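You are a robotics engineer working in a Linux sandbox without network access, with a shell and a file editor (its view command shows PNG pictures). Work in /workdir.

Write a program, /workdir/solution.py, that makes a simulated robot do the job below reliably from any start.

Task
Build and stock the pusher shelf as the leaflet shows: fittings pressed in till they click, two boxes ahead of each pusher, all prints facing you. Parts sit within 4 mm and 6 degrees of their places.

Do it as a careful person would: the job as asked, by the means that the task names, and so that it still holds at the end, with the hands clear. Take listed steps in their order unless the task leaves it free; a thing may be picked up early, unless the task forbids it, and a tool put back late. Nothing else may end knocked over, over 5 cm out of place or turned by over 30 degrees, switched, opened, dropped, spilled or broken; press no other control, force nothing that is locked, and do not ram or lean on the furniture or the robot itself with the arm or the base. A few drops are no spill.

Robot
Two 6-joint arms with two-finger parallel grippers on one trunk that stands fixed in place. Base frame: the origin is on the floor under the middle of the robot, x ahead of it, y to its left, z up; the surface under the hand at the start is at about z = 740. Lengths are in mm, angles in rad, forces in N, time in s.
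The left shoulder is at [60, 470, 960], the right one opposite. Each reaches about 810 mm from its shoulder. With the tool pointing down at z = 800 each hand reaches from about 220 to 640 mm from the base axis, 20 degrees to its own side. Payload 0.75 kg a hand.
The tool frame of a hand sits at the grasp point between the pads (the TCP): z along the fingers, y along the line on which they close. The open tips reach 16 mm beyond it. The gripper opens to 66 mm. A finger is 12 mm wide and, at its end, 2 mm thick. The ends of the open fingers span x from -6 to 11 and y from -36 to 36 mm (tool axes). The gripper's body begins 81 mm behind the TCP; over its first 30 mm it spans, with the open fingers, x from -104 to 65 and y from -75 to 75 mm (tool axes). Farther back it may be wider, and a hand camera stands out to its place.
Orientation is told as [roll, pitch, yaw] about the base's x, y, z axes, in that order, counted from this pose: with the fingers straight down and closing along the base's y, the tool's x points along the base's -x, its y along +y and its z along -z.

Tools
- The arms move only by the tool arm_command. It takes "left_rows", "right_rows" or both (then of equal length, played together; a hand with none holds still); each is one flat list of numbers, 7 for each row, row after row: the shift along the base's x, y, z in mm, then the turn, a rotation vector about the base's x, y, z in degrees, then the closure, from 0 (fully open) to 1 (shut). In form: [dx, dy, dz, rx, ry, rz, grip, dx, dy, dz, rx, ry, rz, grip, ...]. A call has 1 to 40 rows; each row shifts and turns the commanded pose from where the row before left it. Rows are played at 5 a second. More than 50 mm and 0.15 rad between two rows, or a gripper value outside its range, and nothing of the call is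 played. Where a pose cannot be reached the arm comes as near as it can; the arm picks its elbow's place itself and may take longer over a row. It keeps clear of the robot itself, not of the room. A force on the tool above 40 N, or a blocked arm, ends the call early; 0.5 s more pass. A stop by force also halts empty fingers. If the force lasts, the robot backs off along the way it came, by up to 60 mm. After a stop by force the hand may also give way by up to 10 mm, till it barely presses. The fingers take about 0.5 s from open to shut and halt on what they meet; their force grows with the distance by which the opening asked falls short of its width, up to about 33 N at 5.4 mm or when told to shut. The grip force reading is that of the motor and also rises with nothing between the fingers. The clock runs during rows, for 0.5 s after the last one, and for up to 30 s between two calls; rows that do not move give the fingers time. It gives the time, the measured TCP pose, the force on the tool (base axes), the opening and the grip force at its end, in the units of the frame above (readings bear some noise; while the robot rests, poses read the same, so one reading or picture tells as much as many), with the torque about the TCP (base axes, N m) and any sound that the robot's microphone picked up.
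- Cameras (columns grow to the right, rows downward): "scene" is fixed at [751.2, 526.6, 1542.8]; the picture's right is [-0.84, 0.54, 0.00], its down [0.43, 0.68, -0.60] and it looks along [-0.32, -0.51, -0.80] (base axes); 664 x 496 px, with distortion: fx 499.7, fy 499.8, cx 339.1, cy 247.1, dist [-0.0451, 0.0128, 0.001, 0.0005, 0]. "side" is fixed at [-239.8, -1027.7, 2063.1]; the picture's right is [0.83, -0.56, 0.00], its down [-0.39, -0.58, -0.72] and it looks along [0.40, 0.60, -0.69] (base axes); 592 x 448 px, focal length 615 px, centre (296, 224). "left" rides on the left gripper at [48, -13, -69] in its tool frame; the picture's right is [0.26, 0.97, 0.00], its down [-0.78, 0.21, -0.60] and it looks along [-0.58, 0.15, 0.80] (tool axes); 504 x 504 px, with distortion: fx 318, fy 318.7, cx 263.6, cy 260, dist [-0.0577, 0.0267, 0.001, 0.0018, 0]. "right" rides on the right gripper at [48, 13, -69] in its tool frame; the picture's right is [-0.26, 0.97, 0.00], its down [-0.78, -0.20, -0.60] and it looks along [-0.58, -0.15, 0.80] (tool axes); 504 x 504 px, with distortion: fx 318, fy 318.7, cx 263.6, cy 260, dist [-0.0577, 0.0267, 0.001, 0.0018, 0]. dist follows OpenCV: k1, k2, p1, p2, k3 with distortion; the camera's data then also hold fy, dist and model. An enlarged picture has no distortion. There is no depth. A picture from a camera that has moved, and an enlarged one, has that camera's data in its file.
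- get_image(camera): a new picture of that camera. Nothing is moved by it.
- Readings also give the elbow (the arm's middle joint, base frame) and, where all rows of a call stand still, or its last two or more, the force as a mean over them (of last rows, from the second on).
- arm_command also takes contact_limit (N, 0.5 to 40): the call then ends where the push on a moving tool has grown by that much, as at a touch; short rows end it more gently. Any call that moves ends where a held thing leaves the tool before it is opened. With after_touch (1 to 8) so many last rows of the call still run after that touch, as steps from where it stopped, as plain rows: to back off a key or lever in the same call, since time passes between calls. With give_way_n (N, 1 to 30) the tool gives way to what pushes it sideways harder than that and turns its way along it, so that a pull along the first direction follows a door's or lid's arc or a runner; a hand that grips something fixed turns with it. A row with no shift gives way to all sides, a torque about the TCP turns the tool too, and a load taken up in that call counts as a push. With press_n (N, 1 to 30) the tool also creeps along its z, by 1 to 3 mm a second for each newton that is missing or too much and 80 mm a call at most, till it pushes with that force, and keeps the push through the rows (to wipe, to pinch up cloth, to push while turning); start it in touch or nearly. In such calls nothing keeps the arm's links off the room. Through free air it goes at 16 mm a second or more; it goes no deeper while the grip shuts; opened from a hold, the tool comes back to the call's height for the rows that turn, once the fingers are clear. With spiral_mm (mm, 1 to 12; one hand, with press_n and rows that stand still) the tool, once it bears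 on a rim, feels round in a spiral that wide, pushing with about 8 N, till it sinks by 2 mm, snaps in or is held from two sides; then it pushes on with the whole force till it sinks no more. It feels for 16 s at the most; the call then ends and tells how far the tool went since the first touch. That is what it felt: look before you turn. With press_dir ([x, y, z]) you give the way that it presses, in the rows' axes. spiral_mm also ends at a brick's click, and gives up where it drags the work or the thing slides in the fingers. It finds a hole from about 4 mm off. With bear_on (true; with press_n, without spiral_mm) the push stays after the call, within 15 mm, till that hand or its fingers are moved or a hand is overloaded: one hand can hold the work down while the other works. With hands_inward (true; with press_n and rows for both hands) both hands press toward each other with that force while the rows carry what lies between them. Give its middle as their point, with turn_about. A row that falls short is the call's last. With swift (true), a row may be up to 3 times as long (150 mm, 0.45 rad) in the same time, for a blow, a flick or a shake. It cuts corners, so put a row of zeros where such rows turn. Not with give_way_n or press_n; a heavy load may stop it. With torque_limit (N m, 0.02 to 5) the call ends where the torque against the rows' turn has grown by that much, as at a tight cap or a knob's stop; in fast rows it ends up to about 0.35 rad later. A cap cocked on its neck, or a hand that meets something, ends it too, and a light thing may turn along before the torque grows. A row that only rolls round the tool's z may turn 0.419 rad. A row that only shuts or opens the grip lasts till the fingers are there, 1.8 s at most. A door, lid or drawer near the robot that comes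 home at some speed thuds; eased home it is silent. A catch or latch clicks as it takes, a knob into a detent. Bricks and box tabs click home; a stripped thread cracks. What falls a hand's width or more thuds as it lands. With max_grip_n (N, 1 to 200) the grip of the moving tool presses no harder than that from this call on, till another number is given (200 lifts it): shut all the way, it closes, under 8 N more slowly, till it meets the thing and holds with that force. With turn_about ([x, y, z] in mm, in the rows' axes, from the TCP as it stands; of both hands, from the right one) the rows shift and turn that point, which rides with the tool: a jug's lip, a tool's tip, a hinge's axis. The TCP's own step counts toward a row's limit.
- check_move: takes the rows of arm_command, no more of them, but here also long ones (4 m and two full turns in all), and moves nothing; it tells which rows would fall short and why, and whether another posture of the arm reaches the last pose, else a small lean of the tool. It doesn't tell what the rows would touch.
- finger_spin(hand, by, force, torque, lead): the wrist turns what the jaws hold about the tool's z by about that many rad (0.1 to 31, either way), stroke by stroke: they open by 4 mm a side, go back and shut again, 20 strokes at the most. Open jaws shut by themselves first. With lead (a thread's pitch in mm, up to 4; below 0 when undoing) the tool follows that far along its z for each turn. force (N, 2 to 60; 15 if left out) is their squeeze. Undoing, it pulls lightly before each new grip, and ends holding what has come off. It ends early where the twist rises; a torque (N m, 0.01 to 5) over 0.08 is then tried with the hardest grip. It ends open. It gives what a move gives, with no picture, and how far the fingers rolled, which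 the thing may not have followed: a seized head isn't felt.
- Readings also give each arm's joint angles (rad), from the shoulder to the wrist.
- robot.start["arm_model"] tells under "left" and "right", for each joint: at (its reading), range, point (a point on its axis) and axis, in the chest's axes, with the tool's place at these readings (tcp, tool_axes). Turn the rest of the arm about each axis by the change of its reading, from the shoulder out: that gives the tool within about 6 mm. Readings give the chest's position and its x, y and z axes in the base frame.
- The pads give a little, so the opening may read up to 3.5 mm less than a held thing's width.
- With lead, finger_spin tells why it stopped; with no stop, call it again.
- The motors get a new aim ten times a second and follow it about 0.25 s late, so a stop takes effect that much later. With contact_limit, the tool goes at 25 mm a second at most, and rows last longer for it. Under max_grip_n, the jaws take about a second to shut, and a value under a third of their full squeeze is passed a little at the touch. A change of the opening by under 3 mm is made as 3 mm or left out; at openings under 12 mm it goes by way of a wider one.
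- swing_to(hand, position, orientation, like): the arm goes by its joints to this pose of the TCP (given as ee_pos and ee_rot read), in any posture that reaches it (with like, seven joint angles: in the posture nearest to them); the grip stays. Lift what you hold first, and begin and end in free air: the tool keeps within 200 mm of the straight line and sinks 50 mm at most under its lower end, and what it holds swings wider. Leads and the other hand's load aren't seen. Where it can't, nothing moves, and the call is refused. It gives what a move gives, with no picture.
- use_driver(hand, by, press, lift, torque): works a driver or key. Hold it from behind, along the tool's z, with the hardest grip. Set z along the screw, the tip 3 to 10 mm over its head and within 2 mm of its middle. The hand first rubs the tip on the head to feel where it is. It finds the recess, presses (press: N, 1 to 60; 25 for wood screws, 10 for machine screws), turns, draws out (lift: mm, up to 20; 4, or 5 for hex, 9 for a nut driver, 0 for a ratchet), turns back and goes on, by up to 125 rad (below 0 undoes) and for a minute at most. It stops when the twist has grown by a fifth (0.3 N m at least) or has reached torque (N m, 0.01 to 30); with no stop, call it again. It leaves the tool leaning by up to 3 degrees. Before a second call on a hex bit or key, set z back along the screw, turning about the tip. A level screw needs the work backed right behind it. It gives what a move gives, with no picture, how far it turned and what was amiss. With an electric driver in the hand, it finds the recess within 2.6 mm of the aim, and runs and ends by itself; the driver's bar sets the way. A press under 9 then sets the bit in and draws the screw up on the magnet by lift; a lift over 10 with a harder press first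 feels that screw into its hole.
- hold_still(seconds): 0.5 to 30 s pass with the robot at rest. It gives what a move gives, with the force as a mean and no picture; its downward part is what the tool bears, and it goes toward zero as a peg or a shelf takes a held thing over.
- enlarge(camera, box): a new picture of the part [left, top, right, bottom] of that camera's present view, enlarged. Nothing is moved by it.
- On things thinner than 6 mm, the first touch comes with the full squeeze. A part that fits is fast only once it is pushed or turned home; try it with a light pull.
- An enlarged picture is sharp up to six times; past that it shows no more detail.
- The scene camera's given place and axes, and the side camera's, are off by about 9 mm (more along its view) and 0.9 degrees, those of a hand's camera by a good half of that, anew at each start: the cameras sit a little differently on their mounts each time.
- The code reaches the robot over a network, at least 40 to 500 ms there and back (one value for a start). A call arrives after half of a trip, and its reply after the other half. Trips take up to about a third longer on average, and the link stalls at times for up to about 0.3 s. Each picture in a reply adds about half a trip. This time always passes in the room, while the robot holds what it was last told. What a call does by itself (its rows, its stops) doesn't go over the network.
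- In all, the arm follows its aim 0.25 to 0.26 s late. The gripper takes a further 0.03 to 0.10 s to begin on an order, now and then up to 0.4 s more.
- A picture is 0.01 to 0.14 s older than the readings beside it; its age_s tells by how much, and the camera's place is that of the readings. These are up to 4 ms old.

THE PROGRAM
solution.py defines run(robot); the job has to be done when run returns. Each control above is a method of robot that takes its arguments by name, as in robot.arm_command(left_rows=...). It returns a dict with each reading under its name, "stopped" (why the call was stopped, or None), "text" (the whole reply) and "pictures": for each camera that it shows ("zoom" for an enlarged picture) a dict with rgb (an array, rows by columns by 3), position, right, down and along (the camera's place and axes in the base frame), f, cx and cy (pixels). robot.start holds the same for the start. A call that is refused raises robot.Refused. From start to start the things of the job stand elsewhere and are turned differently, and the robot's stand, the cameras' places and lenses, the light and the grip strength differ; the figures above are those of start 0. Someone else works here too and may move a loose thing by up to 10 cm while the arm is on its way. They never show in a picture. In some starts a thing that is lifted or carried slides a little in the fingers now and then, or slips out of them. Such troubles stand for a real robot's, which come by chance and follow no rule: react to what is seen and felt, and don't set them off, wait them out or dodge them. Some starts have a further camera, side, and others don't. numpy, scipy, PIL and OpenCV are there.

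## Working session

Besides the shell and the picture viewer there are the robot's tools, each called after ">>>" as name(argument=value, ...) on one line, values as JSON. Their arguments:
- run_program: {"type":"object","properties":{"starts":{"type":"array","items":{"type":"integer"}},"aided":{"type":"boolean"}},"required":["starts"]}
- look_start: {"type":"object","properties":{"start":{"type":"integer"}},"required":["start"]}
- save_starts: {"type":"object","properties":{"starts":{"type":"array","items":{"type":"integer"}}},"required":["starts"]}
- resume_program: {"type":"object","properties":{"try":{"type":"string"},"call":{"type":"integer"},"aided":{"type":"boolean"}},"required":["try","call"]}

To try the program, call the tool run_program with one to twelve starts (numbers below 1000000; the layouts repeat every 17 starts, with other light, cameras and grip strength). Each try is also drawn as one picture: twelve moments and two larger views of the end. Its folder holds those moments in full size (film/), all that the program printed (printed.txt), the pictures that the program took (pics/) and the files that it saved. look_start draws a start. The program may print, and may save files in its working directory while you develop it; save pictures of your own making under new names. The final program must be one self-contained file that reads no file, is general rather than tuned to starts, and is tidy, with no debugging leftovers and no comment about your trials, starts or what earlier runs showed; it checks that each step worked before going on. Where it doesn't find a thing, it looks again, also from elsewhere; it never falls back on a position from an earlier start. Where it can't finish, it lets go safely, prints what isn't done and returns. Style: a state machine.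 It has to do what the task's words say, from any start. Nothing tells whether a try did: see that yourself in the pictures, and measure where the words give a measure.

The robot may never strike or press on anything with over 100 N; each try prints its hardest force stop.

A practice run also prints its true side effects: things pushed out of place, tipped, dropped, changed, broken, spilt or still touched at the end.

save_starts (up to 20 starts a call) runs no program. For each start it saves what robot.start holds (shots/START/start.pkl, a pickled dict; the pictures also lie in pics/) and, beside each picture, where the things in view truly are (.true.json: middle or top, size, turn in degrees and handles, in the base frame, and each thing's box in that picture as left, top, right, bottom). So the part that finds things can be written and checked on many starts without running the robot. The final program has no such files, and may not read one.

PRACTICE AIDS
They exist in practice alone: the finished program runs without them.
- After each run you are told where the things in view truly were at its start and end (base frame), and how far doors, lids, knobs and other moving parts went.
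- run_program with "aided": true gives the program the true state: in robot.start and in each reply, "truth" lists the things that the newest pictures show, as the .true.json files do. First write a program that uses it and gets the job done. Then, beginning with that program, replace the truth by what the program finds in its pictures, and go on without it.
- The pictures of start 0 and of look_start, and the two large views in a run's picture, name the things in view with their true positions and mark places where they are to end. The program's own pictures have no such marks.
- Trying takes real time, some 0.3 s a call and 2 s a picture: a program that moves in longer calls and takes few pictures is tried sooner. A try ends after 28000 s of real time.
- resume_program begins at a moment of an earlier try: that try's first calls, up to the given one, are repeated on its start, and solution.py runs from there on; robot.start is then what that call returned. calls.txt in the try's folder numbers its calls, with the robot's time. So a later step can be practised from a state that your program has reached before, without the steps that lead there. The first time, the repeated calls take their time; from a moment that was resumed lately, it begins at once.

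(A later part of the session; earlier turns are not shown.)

```bash
cd /workdir && wc src/* && cat src/g_job.py
```

```text
   158    853   6172 src/a_geometry.py
   303   2039  16101 src/b_shapes.py
   430   2955  23992 src/c_vision.py
   198   1010   9076 src/d_arm.py
   441   3196  27184 src/e_plan.py
   189   1240  10637 src/f_eyes.py
   474   2219  22410 src/g_job.py
  2193  13512 115572 total


# --------------------------------------------------------------------------------------------------- job

# How the helper best looks at a part that goes in: azimuth, elevation and distance.
OUTLOOKS = {"fence": (-65, 28, 300), "strip": (-55, 28, 300), "flag": (-50, 28, 330)}


class Job:
    """The state machine.  Each state is a method that does one step, checks it and gives the next state."""

    TROUBLES = 25

    def __init__(self, robot):
        self.link = Link(robot)
        self.arms = {side: Arm(self.link, side) for side in SIGN}
        self.world = World(self.arms)
        self.eyes = Eyes(self.link, self.world)
        self.builder, self.helper = self.arms[BUILDER], self.arms[HELPER]
        self.todo = list(STEPS)
        self.unread = []
        self.plan = self.focus = None
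        self.troubles = self.retries = 0

    def run(self, state=None):
        state = state or self.calibrate
        while state:
            try:
                state = state()
            except Trouble as trouble:
                print(f"Trouble: {trouble}")
                self.troubles += 1
                state = self.recover if self.troubles < self.TROUBLES + 4 else self.report

    # -- moving about

    def move(self, arm, joints):
        """Takes an arm along a free route; the other arm makes room if it has nothing to hold."""
        other = self.arms[OTHER[arm.side]]
        crowded = arm.blocks(joints).gap(other.blocks(), 40) < 40
        route = None if crowded and not other.load else self.world.route(arm, joints)
        if route is None and not other.load:
            self.send_home(other)
            route = self.world.route(arm, joints)
        if route is None:
            raise Trouble(f"the {arm.side} arm has no free way")
        arm.follow(route)

    def send_home(self, arm):
        if abs(arm.joints - HOME[arm.side]).max() > 0.1:
            route = self.world.route(arm, HOME[arm.side])
            if route is None:
                raise Trouble(f"the {arm.side} arm has no free way home")
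            arm.follow(route)

    def hover(self, arm, tool, heights=(70, 95, 120, 150)):
        """Brings the tool to the least height above a pose at which all is clear, with the other arm out of the way."""
        other = self.arms[OTHER[arm.side]]
        if not other.load and arm.blocks(solve_joints(arm.side, tool)).gap(other.blocks(), 60) < 60:
            self.send_home(other)
        options = [solve_joints(arm.side, raised(arm.side, tool, height)) for height in heights]
        gaps = arm.blocks(np.array(options)).gap(self.world.obstacles(), 18)
        self.move(arm, options[gaps.argmax()])

    def tour(self, viewpoints, centre=(0, 0), sides=SIGN):
        """Views from each of these viewpoints, about a centre, that the free arms can take."""
        views = []
        for arm in (self.arms[side] for side in sides if not self.arms[side].load):
            sign = SIGN[arm.side]
            arm.open_to(FULL_OPENING)
            for x, y, *angles in np.array(viewpoints) * [1, sign, sign, 1, 1, sign]:
                joints = self.world.viewpoint(arm, (centre[X] + x, centre[Y] + y, TABLE), *angles)
                if joints is not None:
                    self.move(arm, joints)
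                    views.append(self.eyes.look(arm))
            self.send_home(arm)
        return views

    def missing(self, *kinds):
        """How many things of each kind are needed but not known."""
        needed = Counter(step.kind for step in self.todo if not kinds or step.kind in kinds)
        return needed - Counter(thing.kind for thing in self.world.things if thing not in self.world.built)

    def varied(self, viewpoints):
        """After a trouble, things are looked at from other places than before."""
        return np.array(viewpoints) + self.world.random.normal(0, (25, 25, 15, 5, 15, 10), np.shape(viewpoints)) * (self.troubles > 0)

    def note_prints(self, views, things):
        self.unread += [box for box in things if box.kind in BOX_LOOKS and read_prints(views, box, self.world.things) < 0.5]

    # -- states: getting to know the table

    def calibrate(self):
        """Finds each camera's place on its hand."""
        for arm in self.arms.values():
            arm.offsets = arm.usual_offsets = np.zeros(6)
            arm.rise(max(1040 - arm.tool[Z, 3], 1))
        for arm in self.arms.values():
            arm.follow([HOME[arm.side]])
        for arm in self.arms.values():
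            arm.follow([solve_joints(arm.side, shift(560, 220 * SIGN[arm.side], 1050) @ turn(Y, -45 * DEG) @ TOOL_DOWN)])
            widths = {}
            for opening in (40, 16):
                arm.open_to(opening)
                widths[self.eyes.look(arm)] = arm.width
            if share(calibrate_mount(arm, widths)) < 0.4:
                raise Trouble(f"the {arm.side} camera does not show the fingers clearly")
        return self.survey

    def survey(self):
        """Calibrates the joints on the deck, and finds everything on the table."""
        world, eyes = self.world, self.eyes
        world.things = []
        views = self.tour(self.varied(TABLE_VIEWS))
        sightings = sight_deck(views)
        if not sightings:
            raise Trouble("the deck is not to be seen")
        closer = self.tour(self.varied(DECK_VIEWS), np.median([pose[:2, 3] for pose in sightings.values()], 0))
        views += closer
        world.deck = calibrate_on_deck(self.arms, {**sightings, **sight_deck(closer)})
        world.things = [world.deck]
        eyes.recalibrate(views, (8, 5, 3, 3))
        eyes.find(views, {"stand": 1, **self.missing(*BOX_LOOKS)}, TABLE_REGION)
        eyes.recalibrate(views, (8, 5, 3, 3))
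        world.stand = next((thing for thing in world.things if thing.kind == "stand"), None)
        if world.stand is None or self.missing(*BOX_LOOKS).total() > 1:
            world.stand = None
            raise Trouble("the stand and the boxes are not all to be seen")
        eyes.find_stand_parts(views)
        eyes.find(views, self.missing(), TABLE_REGION)
        corners = join([thing.hull for thing in world.things]).corners()[..., :2]
        world.bounds = np.array([corners.min((0, 1)) - [0, 15], corners.max((0, 1))])
        eyes.find_leaflet(views)
        self.note_prints(views, world.loose)
        return self.search if self.missing() else self.choose

    def search(self):
        """Looks again: around the place where something went wrong, and then all over the table."""
        world, views, known = self.world, [], list(self.world.things)
        if self.focus is not None:
            views = self.tour(self.varied(CLOSE_VIEWS), self.focus, sorted(SIGN, key=lambda side: norm(SHOULDER[side][:2] - self.focus))[:1])
            self.eyes.audit(views)
            self.eyes.find(views, self.missing(), self.focus + [[-230], [230]], toppled=True)
        if self.missing() or self.focus is None:
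            views += self.tour(self.varied(TABLE_VIEWS))
            world.expect_in_stand(self.missing(*IN_STAND))
            self.eyes.audit(views)
            self.eyes.find(views, self.missing(), TABLE_REGION, toppled=True)
        self.note_prints(views, [thing for thing in world.things if thing not in known])
        self.focus = None
        return self.choose

    def read_box(self):
        """Looks squarely at both broad faces of a box whose front is in doubt."""
        box, views = self.plan.thing, []
        arm = self.arms[self.plan.legs[0].side]
        arm.open_to(FULL_OPENING)
        for normal in (box.pose[:3, Y], -box.pose[:3, Y]):
            points = box.middle + 16 * normal + np.outer((-20, 0, 20), box.pose[:3, Z])
            joints = self.world.viewpoint(arm, box.middle, np.arctan2(normal[Y], normal[X]) / DEG + 180, 55, 260, points=points)
            if joints is not None and normal[Z] > -0.5:
                self.move(arm, joints)
                views.append(self.eyes.look(arm))
                self.eyes.confirm(views[-1:], box)
        read_prints(views, box, self.world.things)
        self.unread.remove(box)
        return self.choose

    # -- states: bringing a part

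    def choose(self):
        world, self.plan, self.retries = self.world, None, 0
        if not self.todo or self.troubles >= self.TROUBLES:
            return self.park
        steps = [step for step in self.todo if step.stage == self.todo[0].stage]
        things = [thing for thing in world.loose if thing.kind == steps[0].kind]
        if not things:
            raise Trouble(f"no {steps[0].kind} is known")
        if world.deck_is_placed:
            self.plan = world.plan_part(steps, things)
        else:
            self.plan = world.plan_deck([step for step in self.todo if step.kind == "track"])
        if not self.plan:
            raise Trouble(f"there is no way to go on with the {steps[0].name}")
        return self.read_box if self.plan.thing in self.unread else self.reach

    def reach(self):
        """Brings the fingers to their grip on the thing, looking twice on the way down."""
        thing, (side, grip, _) = self.plan.thing, self.plan.legs[0]
        arm = self.arms[side]

        def goal(height=0.0):
            return shift(z=height) @ (levelled(thing.pose @ grip.pose) if grip.width else thing.pose @ grip.pose)

        arm.open_to(max(grip.opening, 45))
        self.hover(arm, goal())
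        expected = thing.middle
        self.eyes.confirm([self.eyes.look(arm)], thing, afresh=True)
        if norm(thing.middle - expected) > 12:
            raise Trouble(f"the {thing.kind} has been moved")
        arm.open_to(grip.opening)
        arm.go_straight(goal(22))
        if grip.width:
            self.eyes.confirm([self.eyes.look(arm)], thing)
        arm.home_in(goal(20), tolerance=1.5, tries=2)
        arm.go_straight(goal(0.5), 8.0)
        if norm(arm.home_in(goal(), tolerance=1.2)) > 4.5:
            raise Trouble(f"the {side} hand does not get down to the {thing.kind}")
        return self.slide_deck if thing is self.world.deck else self.pick if grip.width else self.drag

    def pick(self):
        side, grip, _ = self.plan.legs[0]
        self.arms[side].take(self.plan.thing, grip)
        self.arms[side].rise(45)
        return self.next_leg()

    def next_leg(self):
        return self.hand_over if len(self.plan.legs) > 1 else self.insert if self.plan.step else self.set_down

    def drag(self):
        """Draws a flat thing along the table under the fingertips."""
        thing, (side, _, poses) = self.plan.thing, self.plan.legs[0]
        arm = self.arms[side]
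        arm.push(6)
        arm.haul(poses[-1] @ invert(poses[0]) @ arm.tool)
        arm.ease()
        arm.rise(70)
        thing.pose = poses[-1]
        self.forget(thing)
        return self.search

    def slide_deck(self):
        """Slides and turns the deck in short moves, making up for how far it trails behind the fingers."""
        deck, (side, grip, poses) = self.world.deck, self.plan.legs[0]
        arm = self.arms[side]
        arm.open_to(0)
        if not grip.width - 4 < arm.width < grip.width + 4:
            raise Trouble(f"the {side} hand has missed the deck")
        for pose in (*poses[2:-1:2], *[poses[-1]] * 4):
            if norm(difference(deck.pose, pose) * [1, 1, 0, 0, 0, 150]) < 6:
                continue
            lead = invert(deck.pose) @ arm.tool @ shift(*TIP) @ invert(grip.pose @ shift(*TIP))
            tips = apply(invert(deck.pose) @ arm.tool, TIP)
            if abs(yaw_of(lead)) > 28 * DEG or norm(tips - apply(grip.pose, TIP)) > 20:
                break
            before = arm.tool
            arm.haul(pose @ shift(*tips[:2]) @ turn(Z, yaw_of(lead)) @ shift(*-apply(grip.pose, TIP)[:2]) @ grip.pose)
            moved = arm.tool @ invert(before) @ deck.pose
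            self.world.set_local_poses({deck: on_table(*moved[:2, 3], yaw_of(moved))})
            views = [self.eyes.look(arm)]
            freedoms = {**self.eyes.landmarks(views, deck), deck: ON_TABLE * [1.5, 1.5, 0, 0, 0, 3]}
            if self.eyes.measure(views, freedoms, (40, *FAR))[deck] < FOUND:
                break
        arm.ease()
        arm.let_go(grip.opening - grip.width)
        arm.rise(75)
        deck.moves += 1
        self.eyes.confirm([self.eyes.look(arm)], deck, afresh=True)
        return self.choose

    def hand_over(self):
        thing, (giving, taking, *rest) = self.plan.thing, self.plan.legs
        giver, taker = self.arms[giving.side], self.arms[taking.side]

        def goal(distance):
            return thing.pose @ taking.grip.pose @ shift(z=-distance)

        self.move(giver, solve_joints(giver.side, giving.target @ giving.grip.pose))
        taker.open_to(taking.grip.opening)
        self.move(taker, solve_joints(taker.side, goal(65)))
        self.eyes.confirm([self.eyes.look(taker), self.eyes.look(giver)], thing, afresh=True)
        taker.go_straight(goal(22))
        taker.home_in(goal(22), tolerance=1.5, tries=2)
        taker.go_straight(goal(0), 10.0)
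        taker.home_in(goal(0), tolerance=1.2, tries=2)
        taker.take(thing, taking.grip)
        self.plan = self.plan._replace(legs=[taking, *rest])
        giver.let_go(16)
        giver.go_straight(giver.tool @ shift(z=-giving.grip.opening - 25))
        return self.next_leg()

    def set_down(self):
        thing, (side, _, target) = self.plan.thing, self.plan.legs[0]
        arm = self.arms[side]

        def goal(height):
            return shift(z=height) @ target @ invert(arm.load.pose)

        self.hover(arm, goal(0), (40, 70, 100))
        self.eyes.confirm([self.eyes.look(arm)], thing, afresh=True)
        arm.go_straight(goal(12))
        arm.home_in(goal(10), tolerance=1.5, tries=2)
        arm.go_straight(goal(-1), 6.0, free=False)
        if (thing.pose - target)[Z, 3] > 4:
            raise Trouble(f"the {thing.kind} does not get down to the table")
        arm.let_go(12)
        thing.pose, thing.moves = on_table(*thing.pose[:2, 3], 0) @ shift(*-target[:2, 3], -TABLE) @ target, thing.moves + 1
        if thing.hull.gap(self.world.stand.hull, 1) < 0:
            thing.put_on(self.world.stand, invert(self.world.stand.pose) @ thing.pose)
        arm.rise(75)
        self.eyes.confirm([self.eyes.look(arm)], thing, afresh=True)
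        return self.choose

    # -- states: building a part in

    def post_helper(self, thing, poses):
        """Puts the helper's camera where it sees the foot of a thing that is about to take these poses."""
        world = self.world
        corners = thing.shape.hull[:1].at(poses[-1]).corners()[0]
        points = corners[corners[:, Z].argsort()[:4]] + [0, 0, 14]
        tools = poses[[0, -1]] @ invert(thing.pose) @ self.builder.tool
        builder = join([arm_blocks(BUILDER, joints, self.builder.width) for joints in solve_joints(BUILDER, tools)])
        self.helper.open_to(FULL_OPENING)
        joints = world.viewpoint(self.helper, points.mean(0), *OUTLOOKS.get(thing.kind, (-60, 35, 300)), points=points, also=builder)
        if joints is None:
            raise Trouble(f"the place of the {thing.kind} cannot be watched")
        self.move(self.helper, joints)

    def sight(self, thing, afresh=False):
        """Measures a thing against the deck with both cameras; gives its pose in the deck's frame."""
        views = [self.eyes.look(self.builder), self.eyes.look(self.helper, (thing.middle + thing.pose[:3, 3]) / 2)]
        self.eyes.confirm(views, self.world.deck, thing, afresh=afresh)
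        return self.world.on_deck(thing)

    def line_up(self, thing, pose, tolerance):
        """Brings the held thing to a pose over the deck, by sight, till looking again changes little."""
        arm, world = self.builder, self.world

        def is_near(first, second):
            return abs(difference(first, second) * [1, 1, 0.5, 40, 40, 70]).max() < tolerance

        def approach():
            goal = world.deck.pose @ pose @ invert(arm.load.pose)
            gap = difference(arm.tool, goal)
            if norm(gap[:3]) > 6 or norm(gap[3:5]) > 1.2 * DEG:
                arm.go_straight(shift(z=1) @ goal, 12.0)
            arm.home_in(goal, arm.load.pose[:3, 3], 0.9 * tolerance)

        approach()
        for _ in range(3):
            expected, seen = world.on_deck(thing), self.sight(thing)
            if not is_near(seen, pose):
                approach()
            if is_near(seen, pose) or is_near(seen, expected):
                break

    def insert(self):
        """Brings the part over its seat, where the helper watches it."""
        thing, arm, deck = self.plan.thing, self.builder, self.world.deck
        ways = deck.pose @ self.way_in()
        self.hover(arm, ways[0] @ invert(arm.load.pose), (0, 25, 50, 80))
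        self.post_helper(thing, ways)
        self.sight(thing, afresh=True)
        return self.stock if thing.kind in BOX_LOOKS else self.fit_in

    def way_in(self):
        return way_in(self.plan.step) @ invert(self.plan.step.seat) @ self.plan.legs[0].target

    def fit_in(self):
        """Lowers a fitting into its pocket and presses it; if it stays on the rim, the hand feels for the way in."""
        thing, step, arm = self.plan.thing, self.plan.step, self.builder
        _, low, home = self.way_in()
        clicks, drop = self.link.clicks, low[Z, 3] - home[Z, 3]
        self.line_up(thing, low, 0.9)
        arm.go_straight(shift(z=-drop) @ arm.tool, 3.0, free=False)
        for feeling in (False, True):
            if feeling:
                arm.feel_in(10)
            arm.press(26 if thing.kind in CLICKING else 14, arm.load.pose[:3, 3])
            arm.ease()
            if self.link.clicks > clicks or self.height(thing) < 3.3:
                arm.let_go(5)
                thing.put_on(self.world.deck, self.plan.legs[0].target)
                arm.go_straight(arm.tool @ shift(z=-25), 10.0)
                arm.rise(40)
                return self.step_done if self.link.clicks > clicks else self.press_home
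        raise Trouble(f"the {step.name} does not go in")

    def height(self, thing):
        """How far the highest corner of a thing's underside is seen above its seat."""
        return thing.shape.hull[:1].at(self.sight(thing)).corners()[0, ::2, Z].max() - self.plan.step.seat[Z, 3]

    def stock(self):
        """Pushes the pusher back with the box, and lowers the box behind the fence."""
        thing, arm, world = self.plan.thing, self.builder, self.world
        high, back, down = self.way_in()
        ahead = [box for box in world.built if box.kind == thing.kind]

        def reaches(pose):
            arm.go_straight(world.deck.pose @ pose @ invert(arm.load.pose), 6.0, free=False)
            return world.on_deck(thing)[Z, 3] < pose[Z, 3] + 6

        self.line_up(thing, high, 2.0)
        reaches(back)
        for box in ahead:
            box.put_on(world.deck, shift(y=33) @ self.plan.step.seat)
        for _ in range(3):
            self.line_up(thing, back, 1.5)
            if reaches(shift(z=-20) @ back) and reaches(down):
                arm.let_go(8)
                thing.put_on(world.deck, self.plan.step.seat)
                for box in ahead:
                    box.put_on(world.deck, shift(y=28) @ self.plan.step.seat)
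                arm.rise(45)
                return self.press_home if ahead else self.step_done
            arm.rise(max(back[Z, 3] - world.on_deck(thing)[Z, 3], 1))
        raise Trouble(f"the {self.plan.step.name} does not go down")

    def press_home(self):
        """Presses a part down with the shut fingertips: a fitting till it clicks, a box till it stands on its track."""
        thing, arm = self.plan.thing, self.builder
        top = 10 if thing.kind == "track" else thing.shape.hull.corners()[..., Z].max()
        grip = self.world.touch(BUILDER, thing, (0, 0, top))
        if grip.merit < UNFIT / 2:
            raise Trouble(f"the {thing.kind} cannot be reached to press it")
        arm.open_to(0)
        self.hover(arm, thing.pose @ grip.pose, (35, 60, 90))
        arm.go_straight(shift(z=16) @ thing.pose @ grip.pose, 12.0)
        arm.home_in(shift(z=15) @ thing.pose @ grip.pose, tolerance=1.5, tries=2)
        clicks = self.link.clicks
        arm.go_straight(thing.pose @ grip.pose, 5.0, free=False)
        arm.press(9 if thing.kind in BOX_LOOKS else 32)
        arm.ease()
        arm.rise(60)
        if thing.kind in CLICKING and self.link.clicks == clicks:
            raise Trouble(f"the {self.plan.step.name} does not click")
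        return self.step_done

    def step_done(self):
        self.todo.remove(self.plan.step)
        print(f"The {self.plan.step.name} is in.")
        return self.choose

    # -- states: after a trouble, and at the end

    def forget(self, thing):
        """Strikes a part whose place is in doubt off the list; the search begins where it was last."""
        self.focus = thing.middle[:2]
        if thing in self.world.loose and not thing.base:
            self.world.things.remove(thing)

    def recover(self):
        """Draws the hands back; a part that is still held is tried again, and then put down."""
        world = self.world
        for arm in self.arms.values():
            if not arm.holding:
                arm.let_go(10)
        for arm in sorted(self.arms.values(), key=lambda arm: arm.holding):
            near = join([thing.hull for thing in world.things if world.holders.get(thing) is not arm]) + TABLE_TOP
            if arm.blocks().gap(near, 25) < 25:
                arm.go_straight(raised(arm.side, arm.tool, 50) if arm.load else arm.tool @ shift(z=-65))
        if world.stand is None:
            return self.calibrate if self.troubles < 4 else self.report
        for thing, arm in world.holders.items():
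            self.retries += 1
            if self.retries > 2 or self.troubles >= self.TROUBLES:
                self.plan = world.plan_put_down(arm)
            return self.next_leg()
        if self.plan:
            self.forget(self.plan.thing)
        return self.search if self.troubles < self.TROUBLES else self.park

    def park(self):
        for arm in self.arms.values():
            self.send_home(arm)
        return self.report

    def report(self):
        print("Not done: " + ", ".join(step.name for step in self.todo) if self.todo else "The shelf is built and stocked.")
        return None


def run(robot):
    Job(robot).run()
```

```bash
cd /workdir && cat src/d_arm.py
```

```text
# -------------------------------------------------------------------------------------------------- arms

Load = namedtuple("Load", "thing grip pose")
LEVER = np.array([1, 1, 1, 200, 200, 200])


class Link:
    """The robot's controls, with its newest readings and what it has heard."""

    def __init__(self, robot):
        self.robot = robot
        self.readings = dict(robot.start)
        self.clicks = 0

    def call(self, control, **arguments):
        try:
            reply = getattr(self.robot, control)(**arguments)
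        except self.robot.Refused as refusal:
            raise Trouble(f"{control} was refused: {refusal}") from refusal
        self.readings.update(reply)
        self.clicks += any(sound in str(reply.get("heard")) for sound in ("snap", "click"))
        return reply


class Arm:
    """One arm.  Its joints and its tool are the true ones: the readings plus the calibrated offsets.

    A joint rests below the motor's aim by its sag, and trails it by its play, so the aim is kept count of.
    """

    SAG = np.array([0, -18, -11, 0, 1, 0]) * 1e-3
    PLAY = np.array([4, 13, 7, 2.5, 1.5, 5]) * 1e-3
    STIFFNESS = np.array([200.0, 265.0, 227.0, 40.0, 37.0, 25.0])

    def __init__(self, link, side):
        self.link, self.side = link, side
        self.offsets = self.usual_offsets = np.zeros(6)
        self.aim = self.read_joints
        self.closure = 0.0
        self.load = None
        along = unit(np.array([-0.577, 0.1526 * SIGN[side], 0.8024]))
        right = unit(np.array([0.1526 * SIGN[side], 0.577, 0.0]))
        self.mount = make_pose(np.array([right, np.cross(along, right), along]).T, [47.9, -12.7 * SIGN[side], -69.1])

    def reading(self, name):
        return np.array(self.link.readings[f"{self.side}_{name}"], float)

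    @property
    def read_joints(self):
        rotation = Rotation.from_euler("xyz", self.reading("ee_rot")).as_matrix()
        return solve_joints(self.side, make_pose(rotation, self.reading("ee_pos")) @ TOOL_DOWN)

    @property
    def joints(self):
        return self.read_joints + self.offsets

    @property
    def lead(self):
        return self.aim - self.read_joints

    @property
    def tool(self):
        return tool_pose(self.side, self.joints)

    @property
    def width(self):
        return float(self.reading("width"))

    @property
    def holding(self):
        """Whether the fingers still have the width of their load between them."""
        return self.load is not None and max(0.6, self.load.grip.width - 4) < self.width < self.load.grip.width + 3

    def blocks(self, joints=None):
        """The arm with its load, now or at other joint angles."""
        joints = self.joints if joints is None else joints
        body = arm_blocks(self.side, joints, self.width)
        return body + self.load.thing.shape.hull.at(tool_pose(self.side, joints) @ self.load.pose) if self.load else body

    def send(self, rows, **options):
        """Plays rows of shifts and turns; a stop, a pose out of reach or a lost load is trouble."""
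        for first in range(0, len(rows), 40):
            flat = [float(value) for row in rows[first:first + 40] for value in (*row, self.closure)]
            reply = self.link.call("arm_command", **{f"{self.side}_rows": flat}, **options)
            short, lost = "out of reach" in reply["text"], self.load and not self.holding
            if reply["stopped"] or short or lost or options:
                self.aim = self.read_joints - self.SAG * bool(reply["stopped"])
            if self.load:
                self.load.thing.pose = self.tool @ self.load.pose
            if lost:
                raise Trouble(f"the {self.load.thing.kind} has left the {self.side} hand")
            if short:
                raise Trouble(f"the {self.side} arm cannot reach that far")
            if reply["stopped"] and not options:
                raise Trouble(f"the {self.side} arm was stopped: {reply['stopped']}")

    def play(self, aims, stride):
        """Moves the motors' aim through joint angles."""
        rows, aims = [], [self.aim, *(np.array(aims) - self.offsets)]
        for first, last in zip(aims, aims[1:]):
            for count in itertools.count(1):
                poses = tool_pose(self.side, np.linspace(first, last, count + 1) + self.SAG)
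                steps = difference(poses[:-1], poses[1:])
                if norm(steps[:, :3]).max() <= stride and norm(steps[:, 3:]).max() <= min(0.14, stride / 200):
                    break
            rows += list(steps / [1, 1, 1, DEG, DEG, DEG]) + [np.zeros(6)] * (stride > 30)
        self.aim = aims[-1]
        self.send(rows + [np.zeros(6)] * (1 + (stride > 10)))

    def follow(self, path, stride=45.0, free=True):
        """Moves through joint angles, leading each joint by its play; a free move also corrects the count of the aim."""
        self.offsets = self.usual_offsets + (self.offsets - self.usual_offsets) * np.exp(-norm(path[-1] - self.joints) ** 2)
        mark, lead, aims = self.joints, np.clip(self.lead, -self.PLAY, self.PLAY), []
        for joints in path:
            moving = abs(joints - mark) > 0.001
            mark, lead = np.where(moving, joints, mark), np.where(moving, np.sign(joints - mark) * self.PLAY, lead)
            aims.append(joints + lead)
        self.play(aims, stride)
        if free:
            self.aim = self.aim - np.clip(0.45 * (path[-1] - self.joints), -stride / 1500, stride / 1500)

    def line_to(self, goal, stride):
        path = solve_joints(self.side, between(self.tool, goal, int(norm(difference(self.tool, goal) * LEVER) / stride) + 1))
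        if joint_room(path[1:]).min() < min(-0.15, joint_room(path[0])):
            raise Trouble(f"the {self.side} arm cannot reach that far")
        return path[1:]

    def go_straight(self, goal, stride=20.0, free=True):
        self.follow(self.line_to(goal, stride), stride * 1.2, free)

    def haul(self, goal):
        """Moves the tool in a straight line and keeps up the force that it exerts."""
        self.play(self.line_to(goal, 10.0) + self.lead, 12.0)

    def home_in(self, goal, point=TIP, tolerance=1.0, tries=3):
        """Brings a point of the tool frame, and the yaw, to their goal; gives what is left.

        Small errors are taken up by the wrist and the shoulder alone, as the other joints stick.
        """
        weights = np.array([1, 1, 0.7, 70])
        for attempt in itertools.count():
            error = difference(self.tool @ shift(*point), goal @ shift(*point))[[0, 1, 2, 5]]
            if abs(error * weights).max() < tolerance or attempt == tries:
                return error[:3]
            if norm(error[:2]) > 3:
                change = solve_joints(self.side, goal) - self.joints
            else:
                slopes = jacobian(self.side, self.joints, point)[[0, 1, 2, 5]]
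                used, wanted = ([1, 3, 4, 5], [0, 1, 2, 3]) if abs(error * weights)[Z] > 0.7 * tolerance else ([3, 4, 5], [0, 1, 3])
                change = np.zeros(6)
                change[used] = np.linalg.solve(slopes[wanted][:, used], error[wanted])
            self.follow([self.joints + change], 8.0)

    def rise(self, height):
        self.go_straight(raised(self.side, self.tool, height))

    def push(self, force, point=TIP):
        """Leans on a point with this much more downward force, giving each joint its share."""
        torques = jacobian(self.side, self.joints, point)[Z] * -force / 1000
        self.play([self.joints + self.lead + torques / self.STIFFNESS], 4.0)

    def press(self, limit, point=TIP):
        """Pushes down harder and harder, till something clicks or the force is at its limit."""
        clicks = self.link.clicks
        for _ in range(int(limit / 5) + 2):
            if self.link.clicks > clicks or self.reading("contact_force")[Z] > limit - 2:
                break
            self.push(5, point)

    def feel_in(self, force):
        """Feels round for the opening that the load stands on the rim of."""
        self.send([np.zeros(6)], press_n=force, spiral_mm=4, press_dir=[0, 0, -1])

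    def ease(self):
        """Takes back the force that the tool exerts."""
        self.play([self.joints], 10.0)

    def open_to(self, width):
        closure = float(np.clip(1 - width / FULL_OPENING, 0, 1))
        if closure != self.closure:
            self.closure = closure
            self.send([np.zeros(6)])

    def take(self, thing, grip):
        """Shuts the fingers on a thing, which they centre and square up between them."""
        self.open_to(0)
        seen = difference(invert(grip.pose) @ shift(*apply(grip.pose, TIP)),
                          invert(self.tool) @ thing.pose @ shift(*apply(grip.pose, TIP)))
        self.load = Load(thing, grip, shift(*TIP) @ twist(seen * [1, 0, 1, 0, 1, 0]) @ shift(*-TIP) @ invert(grip.pose))
        if not self.holding:
            raise Trouble(f"the {self.side} hand has missed the {thing.kind}")
        thing.base = None

    def let_go(self, play):
        self.load = None
        self.open_to(self.width + play)
```

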